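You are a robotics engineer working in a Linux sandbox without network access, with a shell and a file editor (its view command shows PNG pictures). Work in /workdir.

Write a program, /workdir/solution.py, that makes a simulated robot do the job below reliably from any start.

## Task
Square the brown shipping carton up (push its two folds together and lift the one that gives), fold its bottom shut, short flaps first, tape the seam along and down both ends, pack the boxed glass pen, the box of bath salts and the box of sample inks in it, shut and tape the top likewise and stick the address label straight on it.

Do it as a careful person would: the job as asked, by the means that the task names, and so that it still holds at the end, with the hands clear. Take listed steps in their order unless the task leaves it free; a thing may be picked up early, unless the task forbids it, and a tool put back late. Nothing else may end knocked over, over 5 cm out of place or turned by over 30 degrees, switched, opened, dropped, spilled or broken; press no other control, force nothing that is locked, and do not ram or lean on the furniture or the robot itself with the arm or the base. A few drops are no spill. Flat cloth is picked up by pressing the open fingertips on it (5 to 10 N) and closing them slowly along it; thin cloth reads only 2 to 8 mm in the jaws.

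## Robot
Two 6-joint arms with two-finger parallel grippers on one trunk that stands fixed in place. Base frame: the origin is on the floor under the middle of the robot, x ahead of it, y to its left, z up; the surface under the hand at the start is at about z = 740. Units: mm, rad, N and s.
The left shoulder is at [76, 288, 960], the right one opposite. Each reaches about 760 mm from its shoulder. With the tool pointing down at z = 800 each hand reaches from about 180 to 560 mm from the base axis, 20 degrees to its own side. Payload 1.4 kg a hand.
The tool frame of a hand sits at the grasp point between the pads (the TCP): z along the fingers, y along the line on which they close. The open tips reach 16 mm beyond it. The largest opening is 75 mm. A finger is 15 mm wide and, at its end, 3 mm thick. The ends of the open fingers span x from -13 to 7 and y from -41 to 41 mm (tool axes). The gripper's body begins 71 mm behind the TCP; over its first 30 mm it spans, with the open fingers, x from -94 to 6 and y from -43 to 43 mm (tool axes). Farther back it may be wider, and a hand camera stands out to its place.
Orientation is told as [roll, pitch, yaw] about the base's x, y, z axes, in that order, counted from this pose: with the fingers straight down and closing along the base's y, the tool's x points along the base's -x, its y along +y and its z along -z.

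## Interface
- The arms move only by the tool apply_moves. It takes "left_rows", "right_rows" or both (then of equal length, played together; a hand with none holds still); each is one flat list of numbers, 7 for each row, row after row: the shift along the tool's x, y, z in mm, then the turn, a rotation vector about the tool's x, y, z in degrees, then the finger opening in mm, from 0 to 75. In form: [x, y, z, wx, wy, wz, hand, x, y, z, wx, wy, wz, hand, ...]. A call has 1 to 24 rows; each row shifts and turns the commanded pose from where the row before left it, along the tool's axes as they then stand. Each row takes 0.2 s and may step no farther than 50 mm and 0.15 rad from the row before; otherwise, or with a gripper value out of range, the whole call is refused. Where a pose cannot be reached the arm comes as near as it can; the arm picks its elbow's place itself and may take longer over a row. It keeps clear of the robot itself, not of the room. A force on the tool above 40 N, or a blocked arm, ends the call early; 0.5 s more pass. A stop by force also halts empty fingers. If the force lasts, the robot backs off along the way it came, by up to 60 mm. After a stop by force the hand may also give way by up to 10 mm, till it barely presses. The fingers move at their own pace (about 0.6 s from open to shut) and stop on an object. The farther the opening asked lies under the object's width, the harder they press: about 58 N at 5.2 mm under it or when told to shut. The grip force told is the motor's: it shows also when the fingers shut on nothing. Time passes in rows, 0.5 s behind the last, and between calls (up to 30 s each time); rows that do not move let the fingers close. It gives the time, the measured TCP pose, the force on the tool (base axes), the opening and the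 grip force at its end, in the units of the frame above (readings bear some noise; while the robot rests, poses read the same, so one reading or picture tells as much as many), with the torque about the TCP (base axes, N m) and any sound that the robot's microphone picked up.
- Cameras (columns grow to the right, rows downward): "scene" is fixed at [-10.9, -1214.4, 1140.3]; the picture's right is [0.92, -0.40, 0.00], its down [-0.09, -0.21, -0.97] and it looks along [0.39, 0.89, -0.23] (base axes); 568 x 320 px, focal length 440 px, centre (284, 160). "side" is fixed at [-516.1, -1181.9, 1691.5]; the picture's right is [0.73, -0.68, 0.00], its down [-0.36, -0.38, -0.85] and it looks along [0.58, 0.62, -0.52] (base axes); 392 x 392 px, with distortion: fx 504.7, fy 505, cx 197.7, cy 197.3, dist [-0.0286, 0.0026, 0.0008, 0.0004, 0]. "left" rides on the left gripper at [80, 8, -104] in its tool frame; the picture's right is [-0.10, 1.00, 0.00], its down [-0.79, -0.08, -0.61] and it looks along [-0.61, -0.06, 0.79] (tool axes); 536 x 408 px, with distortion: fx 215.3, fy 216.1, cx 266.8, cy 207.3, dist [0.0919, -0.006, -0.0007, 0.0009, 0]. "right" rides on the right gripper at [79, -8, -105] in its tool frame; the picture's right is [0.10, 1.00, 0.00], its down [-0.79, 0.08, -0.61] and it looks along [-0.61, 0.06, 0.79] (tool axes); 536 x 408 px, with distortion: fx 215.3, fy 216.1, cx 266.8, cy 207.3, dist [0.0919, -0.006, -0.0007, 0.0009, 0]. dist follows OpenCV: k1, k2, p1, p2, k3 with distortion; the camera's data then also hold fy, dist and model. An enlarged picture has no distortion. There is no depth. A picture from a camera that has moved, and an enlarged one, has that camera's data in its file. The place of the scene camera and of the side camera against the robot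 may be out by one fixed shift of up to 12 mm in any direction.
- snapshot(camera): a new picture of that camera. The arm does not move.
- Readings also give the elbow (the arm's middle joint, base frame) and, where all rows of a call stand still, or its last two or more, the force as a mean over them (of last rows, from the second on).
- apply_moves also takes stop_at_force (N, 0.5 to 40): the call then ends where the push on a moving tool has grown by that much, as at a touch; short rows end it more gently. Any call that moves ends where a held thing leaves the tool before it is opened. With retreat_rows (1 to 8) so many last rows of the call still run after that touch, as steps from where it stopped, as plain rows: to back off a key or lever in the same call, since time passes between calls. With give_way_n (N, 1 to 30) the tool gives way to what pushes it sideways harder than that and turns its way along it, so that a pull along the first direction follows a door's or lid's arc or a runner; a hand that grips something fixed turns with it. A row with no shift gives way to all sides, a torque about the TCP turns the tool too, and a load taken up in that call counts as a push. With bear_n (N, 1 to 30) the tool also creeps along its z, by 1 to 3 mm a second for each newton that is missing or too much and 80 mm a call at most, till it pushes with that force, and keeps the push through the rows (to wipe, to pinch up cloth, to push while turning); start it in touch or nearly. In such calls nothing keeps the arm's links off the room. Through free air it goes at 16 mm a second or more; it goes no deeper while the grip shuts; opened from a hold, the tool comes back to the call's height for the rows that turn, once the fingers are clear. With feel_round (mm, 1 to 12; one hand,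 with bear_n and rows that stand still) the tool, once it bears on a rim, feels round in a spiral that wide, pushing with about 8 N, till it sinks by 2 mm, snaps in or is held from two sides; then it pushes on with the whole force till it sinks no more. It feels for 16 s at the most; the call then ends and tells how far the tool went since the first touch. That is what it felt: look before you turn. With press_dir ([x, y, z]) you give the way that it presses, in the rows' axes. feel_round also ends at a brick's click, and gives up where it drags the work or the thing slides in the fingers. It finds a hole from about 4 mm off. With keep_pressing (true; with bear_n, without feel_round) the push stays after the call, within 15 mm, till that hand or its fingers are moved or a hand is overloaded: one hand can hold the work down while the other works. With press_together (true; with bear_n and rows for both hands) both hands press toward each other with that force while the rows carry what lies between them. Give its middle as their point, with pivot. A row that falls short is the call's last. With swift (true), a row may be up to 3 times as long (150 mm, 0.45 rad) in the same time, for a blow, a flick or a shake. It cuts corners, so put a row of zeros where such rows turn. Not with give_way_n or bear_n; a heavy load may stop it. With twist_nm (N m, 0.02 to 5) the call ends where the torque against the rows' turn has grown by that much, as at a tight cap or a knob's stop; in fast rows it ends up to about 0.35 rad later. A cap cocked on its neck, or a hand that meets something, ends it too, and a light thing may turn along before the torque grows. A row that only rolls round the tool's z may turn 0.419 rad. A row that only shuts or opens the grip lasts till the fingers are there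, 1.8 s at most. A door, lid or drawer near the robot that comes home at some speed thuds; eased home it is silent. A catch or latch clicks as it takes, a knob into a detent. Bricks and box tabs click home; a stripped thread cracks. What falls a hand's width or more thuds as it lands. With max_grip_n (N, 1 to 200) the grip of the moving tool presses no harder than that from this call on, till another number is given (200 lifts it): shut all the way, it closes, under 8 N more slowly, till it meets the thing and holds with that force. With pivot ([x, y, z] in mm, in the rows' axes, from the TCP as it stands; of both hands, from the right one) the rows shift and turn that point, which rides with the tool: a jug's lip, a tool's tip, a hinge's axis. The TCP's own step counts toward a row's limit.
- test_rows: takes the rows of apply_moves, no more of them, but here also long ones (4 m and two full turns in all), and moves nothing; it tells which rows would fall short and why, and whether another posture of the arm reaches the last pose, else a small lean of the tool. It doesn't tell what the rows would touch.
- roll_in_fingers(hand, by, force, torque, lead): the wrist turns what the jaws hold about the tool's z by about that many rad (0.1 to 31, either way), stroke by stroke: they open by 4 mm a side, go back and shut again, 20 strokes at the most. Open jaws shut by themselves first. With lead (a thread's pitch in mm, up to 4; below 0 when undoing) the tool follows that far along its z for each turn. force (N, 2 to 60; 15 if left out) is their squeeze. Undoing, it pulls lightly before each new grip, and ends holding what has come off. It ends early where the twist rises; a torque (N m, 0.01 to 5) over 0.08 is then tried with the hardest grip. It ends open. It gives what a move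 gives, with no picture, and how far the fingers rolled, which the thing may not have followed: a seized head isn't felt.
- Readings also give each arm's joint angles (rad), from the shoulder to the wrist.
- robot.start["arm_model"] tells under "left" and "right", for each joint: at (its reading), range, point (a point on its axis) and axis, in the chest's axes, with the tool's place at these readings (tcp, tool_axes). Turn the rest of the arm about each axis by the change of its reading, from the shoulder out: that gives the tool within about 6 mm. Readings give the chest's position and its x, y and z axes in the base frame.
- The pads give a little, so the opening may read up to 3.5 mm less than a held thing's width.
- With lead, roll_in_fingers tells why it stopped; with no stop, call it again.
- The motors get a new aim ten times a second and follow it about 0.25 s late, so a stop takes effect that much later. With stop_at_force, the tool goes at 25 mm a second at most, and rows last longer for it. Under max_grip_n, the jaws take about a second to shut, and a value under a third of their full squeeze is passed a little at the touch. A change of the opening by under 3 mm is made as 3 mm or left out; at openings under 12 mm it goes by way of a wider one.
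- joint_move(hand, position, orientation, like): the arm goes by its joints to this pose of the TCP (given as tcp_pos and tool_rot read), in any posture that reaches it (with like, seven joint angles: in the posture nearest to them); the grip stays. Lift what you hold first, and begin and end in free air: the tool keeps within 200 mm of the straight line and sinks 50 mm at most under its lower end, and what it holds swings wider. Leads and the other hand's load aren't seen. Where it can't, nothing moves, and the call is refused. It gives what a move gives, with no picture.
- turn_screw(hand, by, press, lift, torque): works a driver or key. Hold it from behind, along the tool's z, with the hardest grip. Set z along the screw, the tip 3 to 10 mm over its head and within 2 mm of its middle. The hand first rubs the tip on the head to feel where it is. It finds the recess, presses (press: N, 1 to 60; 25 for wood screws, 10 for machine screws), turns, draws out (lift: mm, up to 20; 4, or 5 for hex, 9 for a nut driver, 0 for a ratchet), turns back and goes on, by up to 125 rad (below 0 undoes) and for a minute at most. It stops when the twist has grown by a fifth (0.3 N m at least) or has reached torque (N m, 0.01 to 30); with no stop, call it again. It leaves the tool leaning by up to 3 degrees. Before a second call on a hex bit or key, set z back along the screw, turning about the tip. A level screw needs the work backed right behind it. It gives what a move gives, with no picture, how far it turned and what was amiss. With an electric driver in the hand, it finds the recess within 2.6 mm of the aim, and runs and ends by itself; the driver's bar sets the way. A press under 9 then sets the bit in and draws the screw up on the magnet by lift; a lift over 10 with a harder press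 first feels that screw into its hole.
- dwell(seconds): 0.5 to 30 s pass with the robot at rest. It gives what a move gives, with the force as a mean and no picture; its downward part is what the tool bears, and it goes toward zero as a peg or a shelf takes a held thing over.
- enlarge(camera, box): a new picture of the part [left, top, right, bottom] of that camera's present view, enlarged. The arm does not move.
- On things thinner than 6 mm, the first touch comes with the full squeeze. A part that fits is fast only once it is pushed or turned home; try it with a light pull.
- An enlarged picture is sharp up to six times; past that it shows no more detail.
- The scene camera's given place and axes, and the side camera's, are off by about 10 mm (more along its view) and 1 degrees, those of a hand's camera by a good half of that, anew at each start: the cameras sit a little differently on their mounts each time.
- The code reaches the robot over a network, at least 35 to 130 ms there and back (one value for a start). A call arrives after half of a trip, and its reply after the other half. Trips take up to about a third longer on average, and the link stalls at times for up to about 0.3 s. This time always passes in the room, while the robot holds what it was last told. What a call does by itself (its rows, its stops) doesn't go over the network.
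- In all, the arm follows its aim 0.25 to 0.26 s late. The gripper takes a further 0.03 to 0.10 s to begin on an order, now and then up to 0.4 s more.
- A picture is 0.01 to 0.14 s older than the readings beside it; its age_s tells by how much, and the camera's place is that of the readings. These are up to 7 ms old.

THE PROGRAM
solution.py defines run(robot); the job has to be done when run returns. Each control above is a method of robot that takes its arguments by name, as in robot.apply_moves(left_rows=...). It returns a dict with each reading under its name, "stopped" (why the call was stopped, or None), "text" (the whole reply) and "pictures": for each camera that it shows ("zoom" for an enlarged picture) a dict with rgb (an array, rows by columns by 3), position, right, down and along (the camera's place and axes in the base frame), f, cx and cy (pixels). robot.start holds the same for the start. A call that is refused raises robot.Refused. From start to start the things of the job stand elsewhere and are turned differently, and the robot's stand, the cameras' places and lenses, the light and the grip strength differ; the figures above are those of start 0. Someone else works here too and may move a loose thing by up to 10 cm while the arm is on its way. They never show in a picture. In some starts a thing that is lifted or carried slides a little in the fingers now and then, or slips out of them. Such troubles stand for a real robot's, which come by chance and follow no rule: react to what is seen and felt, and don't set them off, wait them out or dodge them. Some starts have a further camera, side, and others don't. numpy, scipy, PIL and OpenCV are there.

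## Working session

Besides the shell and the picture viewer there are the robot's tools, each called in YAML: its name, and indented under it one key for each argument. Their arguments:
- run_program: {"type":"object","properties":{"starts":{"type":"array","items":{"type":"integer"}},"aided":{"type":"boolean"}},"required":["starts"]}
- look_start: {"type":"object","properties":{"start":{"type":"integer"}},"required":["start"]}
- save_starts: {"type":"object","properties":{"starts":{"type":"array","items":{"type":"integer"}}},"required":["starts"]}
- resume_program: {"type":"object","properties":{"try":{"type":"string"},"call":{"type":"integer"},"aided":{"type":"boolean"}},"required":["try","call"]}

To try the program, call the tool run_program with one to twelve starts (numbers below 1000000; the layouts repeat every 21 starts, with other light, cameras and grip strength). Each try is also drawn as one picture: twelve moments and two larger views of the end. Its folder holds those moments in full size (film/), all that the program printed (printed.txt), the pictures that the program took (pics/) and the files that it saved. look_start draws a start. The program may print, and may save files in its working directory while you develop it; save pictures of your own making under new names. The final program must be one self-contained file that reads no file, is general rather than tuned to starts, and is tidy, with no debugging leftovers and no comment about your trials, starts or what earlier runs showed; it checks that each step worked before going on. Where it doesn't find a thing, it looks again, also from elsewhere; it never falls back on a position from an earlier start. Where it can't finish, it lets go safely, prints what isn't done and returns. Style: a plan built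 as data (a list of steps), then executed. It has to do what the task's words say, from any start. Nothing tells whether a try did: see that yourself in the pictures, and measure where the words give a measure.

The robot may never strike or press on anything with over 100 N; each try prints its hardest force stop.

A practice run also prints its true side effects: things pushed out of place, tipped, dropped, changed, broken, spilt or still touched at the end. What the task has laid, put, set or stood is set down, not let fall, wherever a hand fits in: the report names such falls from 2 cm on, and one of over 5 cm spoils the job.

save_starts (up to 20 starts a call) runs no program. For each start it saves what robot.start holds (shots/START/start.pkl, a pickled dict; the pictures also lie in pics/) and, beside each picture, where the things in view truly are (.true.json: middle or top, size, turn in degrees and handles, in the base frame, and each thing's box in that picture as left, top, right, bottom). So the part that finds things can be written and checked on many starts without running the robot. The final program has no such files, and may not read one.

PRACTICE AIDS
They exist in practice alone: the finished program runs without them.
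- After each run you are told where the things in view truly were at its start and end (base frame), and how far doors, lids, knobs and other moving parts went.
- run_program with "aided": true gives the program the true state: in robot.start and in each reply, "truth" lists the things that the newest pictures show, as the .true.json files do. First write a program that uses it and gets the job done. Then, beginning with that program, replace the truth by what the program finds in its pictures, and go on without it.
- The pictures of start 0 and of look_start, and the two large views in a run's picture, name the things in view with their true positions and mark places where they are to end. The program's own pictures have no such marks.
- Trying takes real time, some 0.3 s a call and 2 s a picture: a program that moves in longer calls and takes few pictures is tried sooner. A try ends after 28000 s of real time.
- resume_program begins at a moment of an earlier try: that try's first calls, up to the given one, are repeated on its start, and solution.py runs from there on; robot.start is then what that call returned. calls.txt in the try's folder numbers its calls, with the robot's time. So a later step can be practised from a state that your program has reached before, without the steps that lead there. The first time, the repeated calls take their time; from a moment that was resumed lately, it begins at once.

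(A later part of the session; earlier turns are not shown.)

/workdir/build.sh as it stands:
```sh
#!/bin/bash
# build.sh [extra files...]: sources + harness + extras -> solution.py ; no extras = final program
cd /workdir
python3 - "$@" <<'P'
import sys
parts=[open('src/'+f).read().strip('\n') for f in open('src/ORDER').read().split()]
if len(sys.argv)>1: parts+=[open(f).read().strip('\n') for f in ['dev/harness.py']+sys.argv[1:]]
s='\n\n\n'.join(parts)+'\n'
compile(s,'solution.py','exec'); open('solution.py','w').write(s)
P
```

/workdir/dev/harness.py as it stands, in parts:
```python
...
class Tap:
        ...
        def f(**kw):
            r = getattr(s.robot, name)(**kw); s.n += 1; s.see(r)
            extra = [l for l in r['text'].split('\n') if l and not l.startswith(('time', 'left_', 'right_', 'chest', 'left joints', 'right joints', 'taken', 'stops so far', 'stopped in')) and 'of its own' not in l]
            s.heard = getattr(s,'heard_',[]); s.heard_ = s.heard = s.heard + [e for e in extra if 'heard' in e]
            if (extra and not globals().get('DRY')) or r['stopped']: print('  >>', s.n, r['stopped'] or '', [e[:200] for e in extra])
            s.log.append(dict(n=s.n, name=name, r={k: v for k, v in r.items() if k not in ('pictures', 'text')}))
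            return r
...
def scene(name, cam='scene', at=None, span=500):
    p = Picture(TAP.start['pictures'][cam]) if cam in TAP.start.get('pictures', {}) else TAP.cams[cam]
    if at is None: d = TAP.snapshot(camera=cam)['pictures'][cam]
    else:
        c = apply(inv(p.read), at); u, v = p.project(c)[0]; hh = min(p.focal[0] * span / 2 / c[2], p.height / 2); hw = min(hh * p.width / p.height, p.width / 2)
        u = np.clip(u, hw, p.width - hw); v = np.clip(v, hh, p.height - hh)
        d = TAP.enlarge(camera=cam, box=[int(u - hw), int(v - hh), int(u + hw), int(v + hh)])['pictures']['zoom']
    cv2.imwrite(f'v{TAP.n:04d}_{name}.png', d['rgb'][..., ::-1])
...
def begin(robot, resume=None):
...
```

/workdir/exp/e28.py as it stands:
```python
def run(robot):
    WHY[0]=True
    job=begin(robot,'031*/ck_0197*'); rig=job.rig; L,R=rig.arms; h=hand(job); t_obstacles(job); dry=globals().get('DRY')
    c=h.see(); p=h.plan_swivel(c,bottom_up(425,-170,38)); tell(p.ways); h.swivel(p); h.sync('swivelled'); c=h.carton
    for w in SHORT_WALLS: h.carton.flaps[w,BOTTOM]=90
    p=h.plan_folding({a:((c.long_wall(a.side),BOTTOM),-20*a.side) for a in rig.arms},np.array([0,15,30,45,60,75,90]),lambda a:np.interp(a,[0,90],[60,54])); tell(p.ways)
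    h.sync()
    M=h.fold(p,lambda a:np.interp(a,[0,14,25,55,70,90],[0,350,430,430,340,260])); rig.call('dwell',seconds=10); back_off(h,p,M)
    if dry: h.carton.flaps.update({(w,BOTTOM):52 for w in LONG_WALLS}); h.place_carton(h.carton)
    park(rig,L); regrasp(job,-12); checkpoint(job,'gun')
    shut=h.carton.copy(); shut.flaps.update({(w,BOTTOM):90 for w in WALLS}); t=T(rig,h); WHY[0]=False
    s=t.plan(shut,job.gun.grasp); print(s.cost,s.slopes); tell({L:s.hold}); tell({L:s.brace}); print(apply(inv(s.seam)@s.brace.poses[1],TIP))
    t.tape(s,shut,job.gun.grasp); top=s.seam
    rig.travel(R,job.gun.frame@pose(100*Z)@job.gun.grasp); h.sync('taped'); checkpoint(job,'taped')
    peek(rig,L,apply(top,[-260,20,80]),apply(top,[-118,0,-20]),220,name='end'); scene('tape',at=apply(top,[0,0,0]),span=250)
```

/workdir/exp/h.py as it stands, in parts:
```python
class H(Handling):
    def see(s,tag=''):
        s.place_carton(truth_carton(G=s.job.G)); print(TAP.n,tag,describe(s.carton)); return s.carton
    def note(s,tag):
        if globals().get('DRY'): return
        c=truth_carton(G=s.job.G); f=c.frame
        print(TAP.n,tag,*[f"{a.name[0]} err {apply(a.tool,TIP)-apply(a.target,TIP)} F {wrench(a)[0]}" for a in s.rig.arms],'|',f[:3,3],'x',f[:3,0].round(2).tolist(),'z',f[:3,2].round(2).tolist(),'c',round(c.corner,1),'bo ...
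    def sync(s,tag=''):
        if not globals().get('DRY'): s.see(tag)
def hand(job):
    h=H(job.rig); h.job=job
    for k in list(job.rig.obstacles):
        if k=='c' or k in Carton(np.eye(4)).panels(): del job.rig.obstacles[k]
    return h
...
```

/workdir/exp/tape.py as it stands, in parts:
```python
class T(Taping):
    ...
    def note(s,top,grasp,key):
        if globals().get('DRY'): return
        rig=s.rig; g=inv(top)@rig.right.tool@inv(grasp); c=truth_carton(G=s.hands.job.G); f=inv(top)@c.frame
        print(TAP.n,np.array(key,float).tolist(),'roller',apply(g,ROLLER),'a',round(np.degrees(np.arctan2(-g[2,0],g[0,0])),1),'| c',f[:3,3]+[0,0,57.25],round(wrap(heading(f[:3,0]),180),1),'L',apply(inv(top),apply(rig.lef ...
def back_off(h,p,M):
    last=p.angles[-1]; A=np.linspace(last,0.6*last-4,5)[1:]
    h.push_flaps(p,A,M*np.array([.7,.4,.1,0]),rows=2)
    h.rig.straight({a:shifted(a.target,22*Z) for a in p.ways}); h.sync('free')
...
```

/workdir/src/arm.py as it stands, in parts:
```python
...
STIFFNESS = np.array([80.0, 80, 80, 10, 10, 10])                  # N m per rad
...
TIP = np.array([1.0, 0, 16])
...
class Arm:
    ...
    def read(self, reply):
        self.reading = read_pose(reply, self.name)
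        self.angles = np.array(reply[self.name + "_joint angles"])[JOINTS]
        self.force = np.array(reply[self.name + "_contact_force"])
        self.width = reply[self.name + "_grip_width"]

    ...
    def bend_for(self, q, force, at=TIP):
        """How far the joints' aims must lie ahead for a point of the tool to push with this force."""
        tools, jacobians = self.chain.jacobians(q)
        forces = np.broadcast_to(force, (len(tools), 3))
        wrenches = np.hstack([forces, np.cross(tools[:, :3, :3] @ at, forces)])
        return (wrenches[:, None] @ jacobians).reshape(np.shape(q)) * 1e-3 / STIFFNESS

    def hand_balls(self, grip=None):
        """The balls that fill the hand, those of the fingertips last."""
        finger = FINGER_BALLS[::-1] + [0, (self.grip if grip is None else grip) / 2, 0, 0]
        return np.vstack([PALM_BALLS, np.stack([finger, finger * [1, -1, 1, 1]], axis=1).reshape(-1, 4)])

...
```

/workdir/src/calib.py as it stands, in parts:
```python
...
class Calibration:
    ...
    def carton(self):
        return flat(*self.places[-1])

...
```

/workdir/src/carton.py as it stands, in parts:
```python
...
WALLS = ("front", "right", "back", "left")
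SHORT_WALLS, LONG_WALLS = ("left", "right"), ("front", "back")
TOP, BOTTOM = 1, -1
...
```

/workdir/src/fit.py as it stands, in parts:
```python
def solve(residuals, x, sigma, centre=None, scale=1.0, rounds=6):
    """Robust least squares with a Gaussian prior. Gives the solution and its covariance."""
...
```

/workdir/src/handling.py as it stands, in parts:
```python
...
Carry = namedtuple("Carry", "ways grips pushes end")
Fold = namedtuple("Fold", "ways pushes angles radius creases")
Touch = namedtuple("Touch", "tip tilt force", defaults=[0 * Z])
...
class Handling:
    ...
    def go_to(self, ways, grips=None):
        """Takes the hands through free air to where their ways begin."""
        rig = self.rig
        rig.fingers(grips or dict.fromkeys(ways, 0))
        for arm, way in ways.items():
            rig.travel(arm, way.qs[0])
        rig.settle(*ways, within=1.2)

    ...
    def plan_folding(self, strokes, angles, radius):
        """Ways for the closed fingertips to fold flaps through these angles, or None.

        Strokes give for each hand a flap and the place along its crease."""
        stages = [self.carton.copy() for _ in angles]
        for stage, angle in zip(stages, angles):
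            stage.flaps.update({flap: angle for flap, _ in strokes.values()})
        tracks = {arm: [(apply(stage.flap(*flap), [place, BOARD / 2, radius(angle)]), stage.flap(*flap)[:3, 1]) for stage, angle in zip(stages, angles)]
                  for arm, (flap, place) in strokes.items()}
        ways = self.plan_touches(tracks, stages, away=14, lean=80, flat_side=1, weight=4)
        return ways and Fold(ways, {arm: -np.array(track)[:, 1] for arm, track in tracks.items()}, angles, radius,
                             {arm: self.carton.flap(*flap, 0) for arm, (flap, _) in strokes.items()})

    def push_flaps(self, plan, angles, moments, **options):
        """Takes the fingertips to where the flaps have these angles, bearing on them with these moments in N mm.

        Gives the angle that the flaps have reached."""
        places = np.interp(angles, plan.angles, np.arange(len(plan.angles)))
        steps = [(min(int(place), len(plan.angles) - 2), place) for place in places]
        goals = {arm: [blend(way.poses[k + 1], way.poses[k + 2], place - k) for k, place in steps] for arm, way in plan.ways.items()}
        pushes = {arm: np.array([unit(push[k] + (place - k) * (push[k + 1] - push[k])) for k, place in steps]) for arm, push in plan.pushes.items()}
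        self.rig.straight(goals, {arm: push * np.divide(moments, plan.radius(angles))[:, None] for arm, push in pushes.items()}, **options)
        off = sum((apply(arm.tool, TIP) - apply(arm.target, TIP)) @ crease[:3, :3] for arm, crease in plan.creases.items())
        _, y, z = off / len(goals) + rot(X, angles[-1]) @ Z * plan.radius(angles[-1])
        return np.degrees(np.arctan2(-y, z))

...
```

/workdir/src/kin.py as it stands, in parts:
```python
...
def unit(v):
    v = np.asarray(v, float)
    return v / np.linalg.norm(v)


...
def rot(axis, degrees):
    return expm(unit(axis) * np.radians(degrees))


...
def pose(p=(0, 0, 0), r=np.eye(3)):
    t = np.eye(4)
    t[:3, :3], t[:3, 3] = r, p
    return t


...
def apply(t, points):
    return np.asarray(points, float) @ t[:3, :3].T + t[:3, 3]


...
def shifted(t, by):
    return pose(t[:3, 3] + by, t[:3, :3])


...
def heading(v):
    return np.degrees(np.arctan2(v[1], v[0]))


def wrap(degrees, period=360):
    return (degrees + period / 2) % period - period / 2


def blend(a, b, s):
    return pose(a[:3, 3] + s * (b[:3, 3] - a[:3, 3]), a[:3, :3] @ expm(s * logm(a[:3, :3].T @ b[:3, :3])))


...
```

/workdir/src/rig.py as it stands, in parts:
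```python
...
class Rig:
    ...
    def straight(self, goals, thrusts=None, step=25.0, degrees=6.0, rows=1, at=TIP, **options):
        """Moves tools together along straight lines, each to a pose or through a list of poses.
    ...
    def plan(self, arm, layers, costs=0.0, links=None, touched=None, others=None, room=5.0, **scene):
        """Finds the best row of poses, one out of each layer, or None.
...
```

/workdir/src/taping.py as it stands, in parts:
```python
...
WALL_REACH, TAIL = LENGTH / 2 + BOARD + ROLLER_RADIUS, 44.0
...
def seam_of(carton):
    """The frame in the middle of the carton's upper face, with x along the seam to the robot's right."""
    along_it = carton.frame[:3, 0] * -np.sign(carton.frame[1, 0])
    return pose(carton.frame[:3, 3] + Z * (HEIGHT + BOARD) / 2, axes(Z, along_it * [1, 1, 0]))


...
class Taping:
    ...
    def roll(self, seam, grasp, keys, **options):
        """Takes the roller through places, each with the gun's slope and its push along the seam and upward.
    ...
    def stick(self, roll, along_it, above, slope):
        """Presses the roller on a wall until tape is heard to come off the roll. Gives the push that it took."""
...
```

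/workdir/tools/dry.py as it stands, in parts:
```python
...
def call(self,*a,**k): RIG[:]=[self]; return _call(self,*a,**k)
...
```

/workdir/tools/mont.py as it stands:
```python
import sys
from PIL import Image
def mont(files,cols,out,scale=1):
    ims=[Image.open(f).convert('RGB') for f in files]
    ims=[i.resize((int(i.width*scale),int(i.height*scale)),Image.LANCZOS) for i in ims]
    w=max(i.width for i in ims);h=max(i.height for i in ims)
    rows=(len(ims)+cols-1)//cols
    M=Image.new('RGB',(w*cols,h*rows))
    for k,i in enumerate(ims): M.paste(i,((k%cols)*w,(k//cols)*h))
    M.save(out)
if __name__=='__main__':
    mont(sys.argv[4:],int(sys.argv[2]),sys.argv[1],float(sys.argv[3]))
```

resume_program:
  try: "031_start4"
  call: 197
  aided: true

```text
start 4: the program crashed; ended at 689 s after 97 calls; force stops 0; side effects: po carton back is still touched; po carton left bottom is still touched; po gun is still touched; po carton back bottom is still touched; picture: runs/046_start4/film.png
truly, at the start (base frame, mm): brown shipping carton middle [353.0, -154.0, 742.0], turned -77.0 degrees; boxed glass pen middle [313.0, 116.0, 756.0], turned 73.0 degrees; brown shipping carton inside top [305.0, -165.0, 818.0], turned -77.0 degrees; box of bath salts middle [478.0, 219.0, 760.0], turned -14.0 degrees; box of sample inks middle [436.0, 91.0, 762.0], turned -161.0 degrees; address label middle [581.0, 65.0, 815.0], turned -85.0 degrees; brown shipping carton left wall middle [344.0, -115.0, 748.0], turned to 2.0 degrees (shut 90.0, open 0.0); brown shipping carton front bottom flap middle [262.0, -175.0, 742.0], turned to 0.0 degrees (shut 90.0, open 0.0); brown shipping carton back wall middle [386.0, -301.0, 751.0], turned to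 178.0 degrees (shut 90.0, open 0.0); brown shipping carton left bottom flap middle [257.0, -135.0, 748.0], turned to 0.0 degrees (shut 90.0, open 0.0); brown shipping carton back bottom flap middle [295.0, -321.0, 751.0], turned to 0.0 degrees (shut 90.0, open 0.0); brown shipping carton front top flap middle [445.0, -134.0, 742.0], turned to 0.0 degrees (shut 90.0, open 0.0); brown shipping carton left top flap middle [432.0, -95.0, 748.0], turned to 0.0 degrees (shut 90.0, open 0.0); brown shipping carton right wall middle [395.0, -340.0, 744.0], turned to 2.0 degrees (shut 90.0, open 0.0); brown shipping carton back top flap middle [478.0, -280.0, 751.0], turned to 0.0 degrees (shut 90.0, open 0.0); brown shipping carton right bottom flap middle [307.0, -359.0, 744.0], turned to -0.0 degrees (shut 90.0, open 0.0)
truly, at the end (base frame, mm): brown shipping carton middle [331.0, -352.0, 871.0], turned -22.0 degrees; boxed glass pen middle [295.0, 325.0, 756.0], turned 79.0 degrees; box of bath salts middle [502.0, 368.0, 760.0], turned -1.0 degrees; box of sample inks middle [412.0, 321.0, 762.0], turned -151.0 degrees; address label middle [581.0, 65.0, 815.0], turned -85.0 degrees; brown shipping carton left bottom flap middle [286.0, -253.0, 910.0], turned to 110.7 degrees (shut 90.0, open 0.0); red tape gun middle [537.0, -324.0, 1030.0], turned -13.0 degrees; brown shipping carton left wall middle [254.0, -239.0, 871.0], turned to 87.4 degrees (shut 90.0, open 0.0); brown shipping carton back bottom flap middle [392.0, -216.0, 965.0], turned to 6.6 degrees (shut 90.0, open 0.0); brown shipping carton back wall middle [394.0, -212.0, 871.0], turned to 92.6 degrees (shut 90.0, open 0.0); brown shipping carton front bottom flap middle [339.0, -332.0, 959.0],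 turned to 34.1 degrees (shut 90.0, open 0.0); brown shipping carton left top flap middle [255.0, -239.0, 782.0], turned to 0.9 degrees (shut 90.0, open 0.0); brown shipping carton back top flap middle [395.0, -211.0, 778.0], turned to -2.6 degrees (shut 90.0, open 0.0); brown shipping carton right wall middle [471.0, -326.0, 871.0], turned to 87.4 degrees (shut 90.0, open 0.0); brown shipping carton front top flap middle [331.0, -352.0, 778.0], turned to 1.3 degrees (shut 90.0, open 0.0); brown shipping carton right top flap middle [471.0, -326.0, 782.0], turned to 0.0 degrees (shut 90.0, open 0.0)
truly, parts that move: brown shipping carton left wall turns from 90 (shut) to 0 (open) degrees: 2 at the start, 2 to 135 on the way, 87.4 at the end; brown shipping carton front bottom flap turns from 90 (shut) to 0 (open) degrees: 0 at the start, -2.8 to 66.2 on the way, 34.1 at the end; brown shipping carton back wall turns from 90 (shut) to 0 (open) degrees: 178 at the start, 45 to 178 on the way, 92.6 at the end; brown shipping carton left bottom flap turns from 90 (shut) to 0 (open) degrees: 0 at the start, 0 to 146.3 on the way, 110.7 at the end; brown shipping carton back bottom flap turns from 90 (shut) to 0 (open) degrees: 0 at the start, -2.3 to 17.4 on the way, 6.6 at the end; brown shipping carton front top flap turns from 90 (shut) to 0 (open) degrees: 0 at the start, -0.4 to 6.1 on the way, 1.3 at the end; brown shipping carton left top flap turns from 90 (shut) to 0 (open) degrees: 0 at the start, 0 to 1 on the way, 0.9 at the end; brown shipping carton right wall turns from 90 (shut) to 0 (open) degrees: 2 at the start, 2 to 135 on the way, 87.4 at the end
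-2.2] | [ 379.4 -235.9  871.3] x [0.89, -0.45, 0.0] z [0.0, 0.0, -1.0] c 87.4 bot [47 88  8 89] top [ 5  0 -3  1]
227 90 87 M 200 l err [-7.  -3.7  5. ] F [ 1.4 -0.7 -6. ] r err [ 5.8 -1.   1.5] F [-0.9 -0.3 -2.5] | [ 379.1 -235.9  871.3] x [0.89, -0.45, -0.0] z [-0.0, 0.0, -1.0] c 87.4 bot [48 88  8 89] top [ 5  0 -3  1]
228 90 87 M 226 l err [-7.  -4.2  5.2] F [ 1.4 -0.7 -6.5] r err [ 5.8 -1.   1.5] F [-0.9 -0.3 -3. ] | [ 379.  -236.   871.3] x [0.89, -0.45, -0.0] z [0.0, 0.0, -1.0] c 87.4 bot [48 88  8 89] top [ 5  0 -3  1]
229 90 87 M 252 l err [-7.6 -3.5  4.7] F [ 1.5 -0.8 -7.1] r err [ 5.9 -1.3  0.9] F [-1.  -0.6 -2.7] | [ 378.8 -236.   871.3] x [0.89, -0.45, 0.0] z [0.0, 0.0, -1.0] c 87.5 bot [48 88  8 89] top [ 5  0 -3  1]
232 free at [ 380.1 -233.4  871.4] x [0.9, -0.45, -0.0] z [-0.0, 0.0, -1.0] corner 87.4 bot(f,r,b,l) [34.3 88.5  5.1 88.8] top [ 1.7  0.  -1.   0.9]
spot [ 460. -540.] 45.0 1.0202099914405243
True 22.0
True 22.0
CHECKPOINT 276 gun
45.04727681128346 [90 90 90 80 70 50 40 40 40 40]
left cost 0.9 z [[0.7, -0.3, -0.7], [0.7, -0.3, -0.7], [0.7, -0.3, -0.7]] q [[68, 41, 58, 41, 119, 31], [68, 41, 65, 34, 119, 32]]
left cost 7.0 z [[-0.0, -0.7, -0.7], [-0.0, -0.7, -0.7], [-0.0, -0.7, -0.7]] q [[49, 48, 57, 35, 58, 35], [49, 48, 57, 35, 58, 35]]
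[-40.   -0.    2.1]
286 [138.5, -52.0, 90.0, 0.0, 0.0] roller [142.7   3.1 -50.1] a 89.2 | c [  6.9 -42.2  -0. ] 6.2 L [-76.9   9.  -13.2]
291 [130.5, -52.0, 90.0, 0.0, 0.0] roller [139.4  -0.5 -51.5] a 88.8 | c [  6.9 -42.2  -0. ] 6.2 L [-76.4   9.  -12.9]
292 [130.5, -44.0, 90.0, -5.0, 0.0] roller [133.    0.  -41.9] a 89.3 | c [  6.9 -42.2  -0. ] 6.2 L [-76.4   9.  -12.9]
293 [130.5, -44.0, 90.0, -6.5, 0.0] roller [131.4   0.9 -40.4] a 89.2 | c [  6.7 -42.4   0. ] 6.1 L [-76.4   9.  -12.9]
294 [130.5, -44.0, 90.0, -8.0, 0.0] roller [129.3   3.  -39.3] a 89.9 | c [  6.1 -43.3   0. ] 5.6 L [-76.4   9.  -12.9]
Traceback (most recent call last):
  File "solution.py", line 1828, in run
    t.tape(s,shut,job.gun.grasp); top=s.seam
    ~~~~~~^^^^^^^^^^^^^^^^^^^^^^
  File "solution.py", line 1560, in tape
    push = self.stick(roll, WALL_REACH, -TAIL - 8, 90)
  File "solution.py", line 1544, in stick
    raise Trouble("the tape does not stick")
<run_path>.Trouble: the tape does not stick
```

```bash
cd /workdir; sed 's/ z \[[^]]*\] c / c /' runs/046*/printed.txt | cut -c1-230 | sed -n 1,32p
```

```text
197  at [ 419.  -173.5  871.4] x [0.1, -1.0, -0.0] z [-0.0, 0.0, -1.0] corner 92.1 bot(f,r,b,l) [-1.4 88.6 -1.5 88.8] top [0.2 0.  0.9 0.9]
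left cost 2.3 z [[0.4, -0.9, -0.3], [0.4, -0.9, -0.3], [0.4, -0.9, -0.3]] q [[48, 17, 145, -54, 73, -49], [61, 17, 146, -56, 85, -45]]
right cost 12.2 z [[0.3, 0.9, -0.3], [0.3, 0.9, -0.3], [0.3, 0.9, -0.3]] q [[-23, 55, 83, 58, 17, 49], [-15, 58, 75, 37, 17, 75]]
207 swivelled l err [-1.   0.2 -0.6] F [-0.6  1.   0.7] r err [ 0.2 -0.1 -0.1] F [2.2 1.3 0.1] | [ 420.3 -172.9  871.4] x [0.61, -0.79, 0.0] c 92.4 bot [-1 88 -1 89] top [0 0 1 1]
208 swivelled at [ 420.3 -173.2  871.4] x [0.61, -0.79, -0.0] z [0.0, 0.0, -1.0] corner 92.4 bot(f,r,b,l) [-1.4 88.5 -1.4 88.7] top [0.2 0.  0.7 0.9]
left cost 21.2 z [[-0.2, -0.8, -0.5], [-0.2, -0.8, -0.5], [0.1, -0.5, -0.8]] q [[31, 46, 50, 58, 33, -105], [49, 40, 61, 49, 72, -94]]
right cost 9.5 z [[0.7, 0.5, -0.5], [0.5, 0.5, -0.7], [0.3, 0.5, -0.8]] q [[-3, -33, 144, 13, 60, 25], [2, 5, 112, 40, 63, 41]]
208  at [ 420.3 -173.2  871.4] x [0.61, -0.79, -0.0] z [0.0, 0.0, -1.0] corner 92.4 bot(f,r,b,l) [-1.4 88.5 -1.4 88.7] top [0.2 0.  0.7 0.9]
217 7 6 M 170 l err [ 0.4  1.6 -6.1] F [-2.9 -1.9 -0.8] r err [ 0.  -0.8 -0.1] F [ 3.9  3.  -1.1] | [ 419.2 -174.3  871.4] x [0.63, -0.78, -0.0] c 91.6 bot [ 7 88  6 89] top [0 0 1 1]
218 15 15 M 353 l err [-0.5  2.6 -6.4] F [-4.7 -4.8 -2.7] r err [-0.2 -2.1 -2.1] F [ 7.1  5.8 -3.2] | [ 419.2 -174.3  871.4] x [0.63, -0.78, -0.0] c 91.6 bot [15 88 14 89] top [0 0 1 1]
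219 24 21 M 408 l err [ 5.4  7.5 -9.9] F [-5.6 -6.  -3.2] r err [-0.4 -2.3 -1.3] F [ 8.4  6.8 -5.1] | [ 418.8 -174.8  871.4] x [0.63, -0.78, -0.0] c 91.6 bot [23 88 17 89] top [1 0 0 1]
220 30 27 M 437 l err [  6.8  10.6 -12.9] F [-6.  -6.5 -3.8] r err [-1.3 -2.6 -2.5] F [ 7.   5.8 -4.5] | [ 416.8 -176.4  871.4] x [0.62, -0.78, -0.0] c 91.6 bot [32 88 17 89] top [3 0 0 1]
221 36 37 M 459 l err [  8.9  14.9 -21. ] F [-6.5 -6.7 -4.3] r err [-1.8 -2.2 -6.4] F [ 3.7  3.3 -2.6] | [ 412.1 -179.4  871.3] x [0.63, -0.78, -0.0] c 91.6 bot [46 88 16 89] top [6 0 0 1]
222 46 66 M 438 l err [  4.1  23.  -40. ] F [-5.8 -5.8 -2.5] r err [ -7.9  -4.7 -14.5] F [ 4.   3.1 -2.1] | [ 402.6 -186.1  871.4] x [0.71, -0.71, -0.0] c 87.9 bot [66 88  7 89] top [4 0 0 1]
223 75 80 M 71 l err [-7.3  5.2 -7.3] F [ 0.3 -0.8 -1.2] r err [ 0.4 -3.1 -1.3] F [ 0.3  1.1 -0.9] | [ 380.3 -229.9  871.4] x [0.89, -0.45, -0.0] c 87.4 bot [36 88  7 89] top [2 0 0 1]
224 89 84 M 73 l err [-5.1 -1.4  5.2] F [ 2.2 -2.4 -5.4] r err [ 4.7 -1.7  5.7] F [ 0.3  1.1 -2.1] | [ 380.6 -233.1  871.4] x [0.89, -0.45, -0.0] c 87.4 bot [42 88  8 89] top [ 3  0 -2  1]
225 90 85 M 121 l err [-5.9 -2.6  5.6] F [ 1.7 -1.5 -5.3] r err [ 5.  -2.3  4.8] F [ 0.2  1.3 -3.2] | [ 379.7 -234.7  871.3] x [0.89, -0.45, -0.0] c 87.4 bot [44 88  8 89] top [ 4  0 -2  1]
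226 90 86 M 170 l err [-6.  -3.   5.2] F [ 1.6 -1.2 -6. ] r err [ 5.3 -0.7  2.2] F [-0.7 -0.2 -2.2] | [ 379.4 -235.9  871.3] x [0.89, -0.45, 0.0] c 87.4 bot [47 88  8 89] top [ 5  0 -3  1]
227 90 87 M 200 l err [-7.  -3.7  5. ] F [ 1.4 -0.7 -6. ] r err [ 5.8 -1.   1.5] F [-0.9 -0.3 -2.5] | [ 379.1 -235.9  871.3] x [0.89, -0.45, -0.0] c 87.4 bot [48 88  8 89] top [ 5  0 -3  1]
228 90 87 M 226 l err [-7.  -4.2  5.2] F [ 1.4 -0.7 -6.5] r err [ 5.8 -1.   1.5] F [-0.9 -0.3 -3. ] | [ 379.  -236.   871.3] x [0.89, -0.45, -0.0] c 87.4 bot [48 88  8 89] top [ 5  0 -3  1]
229 90 87 M 252 l err [-7.6 -3.5  4.7] F [ 1.5 -0.8 -7.1] r err [ 5.9 -1.3  0.9] F [-1.  -0.6 -2.7] | [ 378.8 -236.   871.3] x [0.89, -0.45, 0.0] c 87.5 bot [48 88  8 89] top [ 5  0 -3  1]
232 free at [ 380.1 -233.4  871.4] x [0.9, -0.45, -0.0] z [-0.0, 0.0, -1.0] corner 87.4 bot(f,r,b,l) [34.3 88.5  5.1 88.8] top [ 1.7  0.  -1.   0.9]
spot [ 460. -540.] 45.0 1.0202099914405243
True 22.0
True 22.0
CHECKPOINT 276 gun
45.04727681128346 [90 90 90 80 70 50 40 40 40 40]
left cost 0.9 z [[0.7, -0.3, -0.7], [0.7, -0.3, -0.7], [0.7, -0.3, -0.7]] q [[68, 41, 58, 41, 119, 31], [68, 41, 65, 34, 119, 32]]
left cost 7.0 z [[-0.0, -0.7, -0.7], [-0.0, -0.7, -0.7], [-0.0, -0.7, -0.7]] q [[49, 48, 57, 35, 58, 35], [49, 48, 57, 35, 58, 35]]
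[-40.   -0.    2.1]
286 [138.5, -52.0, 90.0, 0.0, 0.0] roller [142.7   3.1 -50.1] a 89.2 | c [  6.9 -42.2  -0. ] 6.2 L [-76.9   9.  -13.2]
291 [130.5, -52.0, 90.0, 0.0, 0.0] roller [139.4  -0.5 -51.5] a 88.8 | c [  6.9 -42.2  -0. ] 6.2 L [-76.4   9.  -12.9]
```

```bash
cd /workdir && python3 - <<'P'
s=open('src/arm.py').read()
s=s.replace('''    def hand_balls(self''','''    def lag(self, at=TIP):
        """How far a point of the tool is from where it is wanted, and the force that would make up for it."""
        error = apply(self.target, at) - apply(self.tool, at)
        bends = self.bend_for(np.tile(self.goal, (3, 1)), np.eye(3), at)
        return error, np.linalg.solve(1e3 * bends * STIFFNESS @ bends.T, error)

    def hand_balls(self''')
open('src/arm.py','w').write(s)
s=open('src/handling.py').read()
old=s[s.index('    def push_flaps(self'):]
new='''    def push_flaps(self, plan, angle, thrusts):
        """Takes the fingertips to where the flaps have this angle. The thrusts are given in the flaps' frames."""
        place = np.interp(angle, plan.angles, np.arange(len(plan.angles)))
        k = min(int(place), len(plan.angles) - 2)
        turns = {arm: crease[:3, :3] @ rot(X, angle) for arm, crease in plan.creases.items()}
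        self.rig.straight({arm: blend(way.poses[k + 1], way.poses[k + 2], place - k) for arm, way in plan.ways.items()},
                          {arm: turns[arm] @ thrusts[arm] for arm in turns}, rows=2)
        return turns

    def fold(self, plan, moment, hold=4):
        """Folds two flaps toward each other step by step, holds them for their creases to set, and lets them spring back."""
        self.go_to(plan.ways)
        first, last = plan.angles[[0, -1]]
        extras = {arm: np.zeros(3) for arm in plan.ways}
        self.push_flaps(plan, first, extras)
        for step, angle in enumerate([*np.linspace(first, last, int((last - first) / 7))[1:], *[last] * hold][::-1][::-1]):
            for _ in range(4):
                thrusts = {arm: extra - Y * moment(angle) / plan.radius(angle) for arm, extra in extras.items()}
                turns = self.push_flaps(plan, angle, thrusts)
                lags = {arm: arm.lag() for arm in extras}
                extras = {arm: np.clip(extras[arm] + 0.6 * lags[arm][1] @ turns[arm], -9, 9) for arm in extras}
                worst = max(np.linalg.norm(error) for error, _ in lags.values())
                self.note(f"{angle:.0f} {thrusts[self.rig.left]} {thrusts[self.rig.right]}")
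                if worst < 5:
                    break
            if worst > 14:
                break
            if angle == last:
                self.rig.call("dwell", seconds=2)
        for back, share in zip(np.linspace(angle, max(0.6 * angle - 6, first), 5)[1:], (0.6, 0.3, 0.1, 0)):
            self.push_flaps(plan, back, {arm: share * thrust for arm, thrust in thrusts.items()})
        self.rig.straight({arm: shifted(arm.target, 22 * unit(Z + (crease[:3, :3] @ rot(X, back))[:, 1])) for arm, crease in plan.creases.items()})
        return worst < 14
'''
new=new.replace("for step, angle in enumerate([*np.linspace(first, last, int((last - first) / 7))[1:], *[last] * hold][::-1][::-1]):","for angle in [*np.linspace(first, last, int((last - first) / 7))[1:], *[last] * hold]:")
s=s.replace(old,new)
s=s.replace('Fold = namedtuple("Fold", "ways pushes angles radius creases")','Fold = namedtuple("Fold", "ways angles radius creases")')
s=s.replace("""Fold(ways, {arm: -np.array(track)[:, 1] for arm, track in tracks.items()}, angles, radius,
                             {arm""","""Fold(ways, angles, radius, {arm""")
open('src/handling.py','w').write(s)
s=open('exp/h.py').read()
old=s[s.index("        print(TAP.n,tag,*[f\"{a.name[0]} err"):s.index("    def sync")]
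s=s.replace(old,"""        print(TAP.n,tag,*[f"{a.name[0]}{apply(a.tool,TIP)-apply(a.target,TIP)}" for a in s.rig.arms],'|',f[:2,3].round().astype(int),round(wrap(heading(f[:3,0])+90,180)),'c',round(c.corner,1),*[np.array([c.flaps[w,e] for w in WALLS]).round().astype(int) for e in (-1,1)])
""")
open('exp/h.py','w').write(s)
s=open('exp/e28.py').read()
s=s.replace("""M=h.fold(p,lambda a:np.interp(a,[0,14,25,55,70,90],[0,350,430,430,340,260])); rig.call('dwell',seconds=10); back_off(h,p,M)""",
"""assert h.fold(p,lambda a:np.interp(a,[0,14,25,55,70,90],[0,350,430,430,340,260])); h.sync('free'); assert dry or min(h.carton.flaps[w,BOTTOM] for w in LONG_WALLS)>40""")
open('exp/e28.py','w').write(s)
P
./build.sh exp/common.py exp/h.py exp/tape.py exp/e28.py && python3 tools/dry.py 4 2>&1 | cut -c1-220 | tail -4
```

```text
[-50.   62.    3.8]
CHECKPOINT 283 braced
CHECKPOINT 298 taped
dry ok: robot s 168 cpu s 5
```

resume_program:
  try: "031_start4"
  call: 197
  aided: true

```text
start 4: the program ran to its end; ended at 777 s after 163 calls; force stops 0; side effects: po gun is still touched; picture: runs/047_start4/film.png
truly, at the start (base frame, mm): brown shipping carton middle [353.0, -154.0, 742.0], turned -77.0 degrees; boxed glass pen middle [313.0, 116.0, 756.0], turned 73.0 degrees; brown shipping carton inside top [305.0, -165.0, 818.0], turned -77.0 degrees; box of bath salts middle [478.0, 219.0, 760.0], turned -14.0 degrees; box of sample inks middle [436.0, 91.0, 762.0], turned -161.0 degrees; address label middle [581.0, 65.0, 815.0], turned -85.0 degrees; brown shipping carton left wall middle [344.0, -115.0, 748.0], turned to 2.0 degrees (shut 90.0, open 0.0); brown shipping carton front bottom flap middle [262.0, -175.0, 742.0], turned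 to 0.0 degrees (shut 90.0, open 0.0); brown shipping carton back wall middle [386.0, -301.0, 751.0], turned to 178.0 degrees (shut 90.0, open 0.0); brown shipping carton left bottom flap middle [257.0, -135.0, 748.0], turned to 0.0 degrees (shut 90.0, open 0.0); brown shipping carton back bottom flap middle [295.0, -321.0, 751.0], turned to 0.0 degrees (shut 90.0, open 0.0); brown shipping carton front top flap middle [445.0, -134.0, 742.0], turned to 0.0 degrees (shut 90.0, open 0.0); brown shipping carton left top flap middle [432.0, -95.0, 748.0], turned to 0.0 degrees (shut 90.0, open 0.0); brown shipping carton right wall middle [395.0, -340.0, 744.0], turned to 2.0 degrees (shut 90.0, open 0.0); brown shipping carton back top flap middle [478.0, -280.0, 751.0], turned to 0.0 degrees (shut 90.0, open 0.0); brown shipping carton right bottom flap middle [307.0, -359.0, 744.0], turned to -0.0 degrees (shut 90.0, open 0.0)
truly, at the end (base frame, mm): brown shipping carton middle [357.0, -231.0, 871.0], turned -51.0 degrees; boxed glass pen middle [295.0, 325.0, 756.0], turned 79.0 degrees; brown shipping carton inside top [417.0, -182.0, 921.0], turned -51.0 degrees; box of bath salts middle [502.0, 368.0, 760.0], turned -1.0 degrees; box of sample inks middle [412.0, 321.0, 762.0], turned -151.0 degrees; address label middle [581.0, 65.0, 815.0], turned -85.0 degrees; red tape gun middle [446.0, -541.0, 869.0], turned 42.0 degrees; brown shipping carton left bottom flap middle [367.0, -121.0, 923.0], turned to 90.0 degrees (shut 90.0, open 0.0); brown shipping carton left wall middle [343.0, -91.0, 871.0], turned to 90.2 degrees (shut 90.0, open 0.0); brown shipping carton back bottom flap middle [446.0, -157.0, 927.0], turned to 90.3 degrees (shut 90.0, open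 0.0); brown shipping carton front bottom flap middle [387.0, -207.0, 927.0], turned to 90.3 degrees (shut 90.0, open 0.0); brown shipping carton left top flap middle [344.0, -92.0, 782.0], turned to 0.9 degrees (shut 90.0, open 0.0); brown shipping carton back wall middle [476.0, -133.0, 871.0], turned to 89.8 degrees (shut 90.0, open 0.0); brown shipping carton right bottom flap middle [466.0, -243.0, 923.0], turned to 90.0 degrees (shut 90.0, open 0.0); brown shipping carton back top flap middle [475.0, -134.0, 778.0], turned to 1.9 degrees (shut 90.0, open 0.0); brown shipping carton front top flap middle [357.0, -230.0, 778.0], turned to 0.3 degrees (shut 90.0, open 0.0)
truly, parts that move: brown shipping carton left wall turns from 90 (shut) to 0 (open) degrees: 2 at the start, 2 to 92.4 on the way, 90.2 at the end; brown shipping carton front bottom flap turns from 90 (shut) to 0 (open) degrees: 0 at the start, -1.4 to 90.3 on the way, 90.3 at the end; brown shipping carton back wall turns from 90 (shut) to 0 (open) degrees: 178 at the start, 87.6 to 178 on the way, 89.8 at the end; brown shipping carton left bottom flap turns from 90 (shut) to 0 (open) degrees: 0 at the start, 0 to 90 on the way, 90 at the end; brown shipping carton back bottom flap turns from 90 (shut) to 0 (open) degrees: 0 at the start, -1.5 to 90.3 on the way, 90.3 at the end; brown shipping carton front top flap turns from 90 (shut) to 0 (open) degrees: 0 at the start, -0.9 to 2.7 on the way, 0.3 at the end; brown shipping carton left top flap turns from 90 (shut) to 0 (open) degrees: 0 at the start, 0 to 0.9 on the way, 0.9 at the end; brown shipping carton right wall turns from 90 (shut) to 0 (open) degrees: 2 at the start, 2 to 92.4 on the way, 90.2 at the end
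r [118.7   4.    6.1] a 91.9 | c [-0.   5.2 -0.1] -0.0 L [-60.3  -2.5  -1.1]
  >> 332  ['heard: rip, rip']
332 [50.0, 12.0, 70.0, 0.0, -6.0] roller [55.1 -1.4 10.9] a 69.7 | c [ 0.   5.1 -0.1] -0.1 L [-60.3  -2.5  -1.1]
  >> 335  ['heard: rip, rip, rip, rip']
335 [-100.0, 12.0, 40.0, 0.0, -6.0] roller [-92.5  -5.7  11.1] a 38.8 | c [0.1 3.6 0. ] -0.0 L [-544.6  262.9   62.6]
CHECKPOINT 338 braced
  >> 339  ['heard: rip']
339 [-110.0, 12.0, 40.0, 0.0, -4.5] roller [-102.5   -5.4   11.5] a 38.7 | c [ 0.1  3.7 -0.1] -0.1 L [-61.9  58.2  -1.7]
340 [-116.0, 12.0, 40.0, 0.0, -4.5] roller [-108.4   -5.3   11.4] a 39.0 | c [ 0.   3.7 -0.1] -0.0 L [-61.9  57.8  -1.6]
341 [-121.0, 12.0, 40.0, 0.0, -4.5] roller [-113.6   -5.2   10.9] a 38.9 | c [ 0.   3.7 -0.1] -0.0 L [-61.9  57.8  -1.6]
342 [-126.0, 12.0, 40.0, 0.0, -4.5] roller [-131.    -3.9   -1. ] a 42.3 | c [ 0.   3.7 -0. ] -0.0 L [-61.9  57.8  -1.6]
  >> 343  ['heard: rip']
343 [-130.5, -16.0, 40.0, 5.0, 0.0] roller [-127.4   -2.8  -15.5] a 40.5 | c [ 0.1  3.6 -0. ] -0.1 L [-62.3  57.7  -1.7]
  >> 344  ['heard: rip']
344 [-130.5, -50.0, 40.0, 5.0, 0.0] roller [-127.8   -2.7  -49.9] a 40.0 | c [ 0.1  3.6 -0. ] -0.1 L [-62.3  57.7  -1.7]
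345 [-134.5, -50.0, 40.0, 0.0, 0.0] roller [-133.1   -1.7  -52.5] a 40.7 | c [ 0.1  3.6 -0. ] -0.1 L [-62.3  57.7  -1.7]
348 [-134.5, -50.0, 40.0, 0.0, 0.0] roller [-134.1   -1.7  -52.1] a 40.7 | c [-0.   2.5 -0. ] 0.1 L [-545.6  262.1   62.1]
349 [-135.5, -50.0, 50.0, 0.0, 0.0] roller [-134.8    1.6  -47.4] a 50.5 | c [-0.   2.5 -0. ] 0.1 L [-545.6  262.1   62.1]
350 [-138.5, -50.0, 58.0, 0.0, 0.0] roller [-138.2    0.6  -48.6] a 58.6 | c [-0.   2.5 -0. ] 0.1 L [-545.6  262.1   62.1]
351 [-141.5, -50.0, 66.0, 0.0, 0.0] roller [-141.4    4.5  -46.7] a 66.3 | c [-0.   2.5 -0. ] 0.1 L [-545.6  262.1   62.1]
352 [-144.5, -50.0, 72.0, 0.0, 0.0] roller [-145.6    4.1  -46.3] a 72.3 | c [-0.   2.5 -0. ] 0.1 L [-545.6  262.1   62.1]
353 [-180.5, -50.0, 72.0, 0.0, 0.0] roller [-178.7    0.5  -51. ] a 72.2 | c [-0.   2.5 -0. ] 0.1 L [-545.6  262.1   62.1]
  >> 354  ['heard: snap']
354 [-230.5, -50.0, 72.0, 0.0, 0.0] roller [-227.4   -1.3  -52.6] a 71.9 | c [-0.   2.5 -0. ] 0.1 L [-545.7  261.8   61.9]
355 [-255.5, 40.0, 72.0, 0.0, 0.0] roller [-254.6    1.7   39. ] a 72.5 | c [ 0.   2.6 -0. ] 0.1 L [-545.7  261.8   61.9]
357 taped at [ 418.7 -173.9  871.4] x [0.64, -0.77, -0.0] z [-0.0, -0.0, -1.0] corner 90.2 bot(f,r,b,l) [90.3 90.  90.3 90. ] top [0.3 0.  1.9 0.9]
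CHECKPOINT 357 taped
```

```bash
cd /workdir; ls runs/047*/ ; cut -c1-170 runs/047*/printed.txt | sed -n '9,70p' | awk 'NR%3==1' ; python3 tools/mont.py /tmp/m.png 2 0.8 runs/047*/v*.png
```

```text
calls.txt
ck_0312_gun.pkl
ck_0338_braced.pkl
ck_0357_taped.pkl
film
film.png
pics
printed.txt
solution.py
v0359_end.png
v0360_tape.png
218 8 [ 0.  -3.4  0. ] [ 0.  -3.4  0. ] l[ 0.8  1.8 -5.2] r[-0.5 -0.5 -1.7] | [ 419 -174] 40 c 91.6 [ 9 88  7 89] [0 0 1 1]
221 25 [ 0.1 -7.3  0.6] [ 0.3 -7.2  0.3] l[-6.3 -3.5 -1.8] r[-0.   0.   1.5] | [ 419 -174] 40 c 91.6 [24 88 29 89] [0 0 1 1]
224 25 [ 0.1 -5.4  0.5] [ 0.1 -7.  -0.1] l[-6.4 -1.7 -1.5] r[1.3 1.6 1.2] | [ 418 -173] 40 c 92.2 [26 88 29 89] [0 0 1 1]
227 49 [ 1.6 -5.6  0.1] [-0.2 -5.8 -0.7] l[-2.4 -0.6 -1. ] r[2.2 0.4 2.2] | [ 419 -174] 40 c 91.4 [48 88 50 89] [0 0 1 1]
230 65 [ 1.7 -4.8 -0.3] [ 0.1 -5.5 -1.3] l[ 2.6 -3.2  5.3] r[1.8 1.  1.6] | [ 420 -178] 40 c 89.0 [65 88 58 89] [1 0 1 1]
233 74 [ 0.6 -4.5 -0.5] [ 0.1 -4.8 -2.1] l[ 0.5 -5.1  5.2] r[ 0.8 -0.5  2.1] | [ 419 -179] 40 c 89.0 [72 89 68 89] [ 3  0 -1  1]
236 74 [-0.2 -4.9 -1.4] [ 0.3 -4.6 -2.4] l[ 0.2 -4.7  2.1] r[ 1.4  0.3 -0.8] | [ 418 -179] 40 c 89.0 [75 89 70 89] [ 3  0 -1  1]
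239 90 [-1.4 -3.7 -1.8] [ 0.3 -3.6 -2.8] l[ 2.4 -2.9  4.9] r[1.1 0.1 1.5] | [ 419 -179] 40 c 89.0 [88 90 82 90] [ 2  0 -1  1]
244 90 [-2.4 -3.8 -1.9] [ 0.5 -4.2 -2.9] l[ 1.5 -2.5  0.9] r[ 0.6  0.6 -0.7] | [ 418 -178] 40 c 89.1 [90 90 87 90] [2 0 0 1]
254 free at [ 416.8 -175.3  871.4] x [0.64, -0.77, -0.0] z [-0.0, 0.0, -1.0] corner 90.2 bot(f,r,b,l) [53.  88.6 51.7 88.8] top [1.5 0.  0.5 0.9]
True 22.0
left cost 0.3 z [[0.4, -0.5, -0.8], [0.4, -0.5, -0.8], [0.4, -0.5, -0.8]] q [[53, 31, 72, 36, 91, 3], [53, 31, 78, 29, 91, 3]]
322 [138.5, -52.0, 90.0, 0.0, 0.0] roller [144.6   2.5 -46.2] a 89.1 | c [-0.   5.2 -0.1] -0.1 L [-61.9  -2.4  -1.9]
327 [130.5, -44.0, 90.0, -5.0, 0.0] roller [127.8   1.8 -45.7] a 90.4 | c [-0.   5.2 -0.1] -0.1 L [-60.3  -2.5  -1.1]
329 [130.5, -4.0, 90.0, -5.0, 0.0] roller [127.4   1.9  -8.8] a 90.5 | c [-0.   5.2 -0.1] -0.0 L [-60.3  -2.5  -1.1]
331 [130.5, 4.0, 90.0, -5.0, 0.0] roller [118.7   4.    6.1] a 91.9 | c [-0.   5.2 -0.1] -0.0 L [-60.3  -2.5  -1.1]
  >> 335  ['heard: rip, rip, rip, rip']
  >> 339  ['heard: rip']
341 [-121.0, 12.0, 40.0, 0.0, -4.5] roller [-113.6   -5.2   10.9] a 38.9 | c [ 0.   3.7 -0.1] -0.0 L [-61.9  57.8  -1.6]
343 [-130.5, -16.0, 40.0, 5.0, 0.0] roller [-127.4   -2.8  -15.5] a 40.5 | c [ 0.1  3.6 -0. ] -0.1 L [-62.3  57.7  -1.7]
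345 [-134.5, -50.0, 40.0, 0.0, 0.0] roller [-133.1   -1.7  -52.5] a 40.7 | c [ 0.1  3.6 -0. ] -0.1 L [-62.3  57.7  -1.7]
```

View /tmp/m.png

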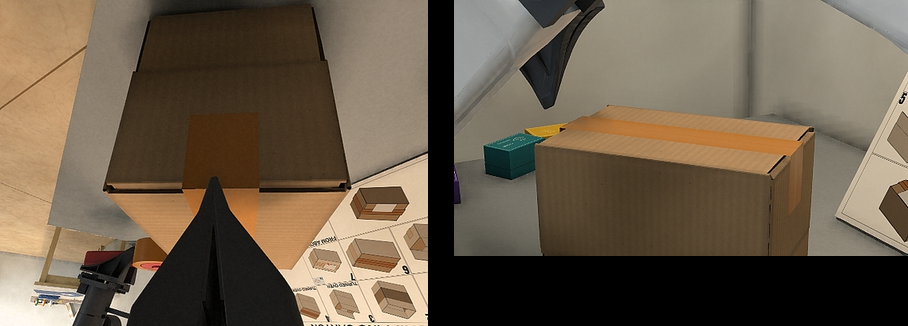

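```bash
cd /workdir && cat > exp/e29.py <<'P'
def run(robot):
    job=begin(robot,'047*/ck_0338*'); rig=job.rig; L,R=rig.arms; h=hand(job); c=h.see(); t=T(rig,h); seam=seam_of(c)@pose([0,-3.6,0]); roll=partial(t.roll,seam,job.gun.grasp); slope=40
    for u in (-116,-121,-126,-131,-136):
        if roll([(u,12,slope,0,-4.5)],rows=2)[2]<2: break
    push=t.stick(roll,-WALL_REACH,-8,slope)
    roll([(-WALL_REACH,-48,slope,push,0)],step=5); rig.heard=''
    for a in (46,52,58,64,70):
        roll([(-118.5-max(12,-10*np.cos(np.radians(a))+25.5*np.sin(np.radians(a))),-48,a,3,0)],degrees=3)
        if 'snap' in rig.heard: break
    scene('cut',at=apply(seam,[-120,0,-20]),span=200)
    for w in (-54,-60,-66):
        if 'snap' in rig.heard: break
        roll([(-138,w,a,2,0)],rows=3)
    roll([(-170,-30,a,0,0)]); roll([(-240,0,a,0,0)])
P
./build.sh exp/common.py exp/h.py exp/tape.py exp/e29.py && python3 tools/dry.py 4 2>&1 | cut -c1-220 | tail -2
```

```text
338  at [ 419.7 -173.   871.3] x [0.64, -0.77, -0.0] z [-0.0, 0.0, -1.0] corner 90.1 bot(f,r,b,l) [90.3 90.  90.3 90. ] top [0.2 0.  2.7 0.9]
dry ok: robot s 14 cpu s 0
```

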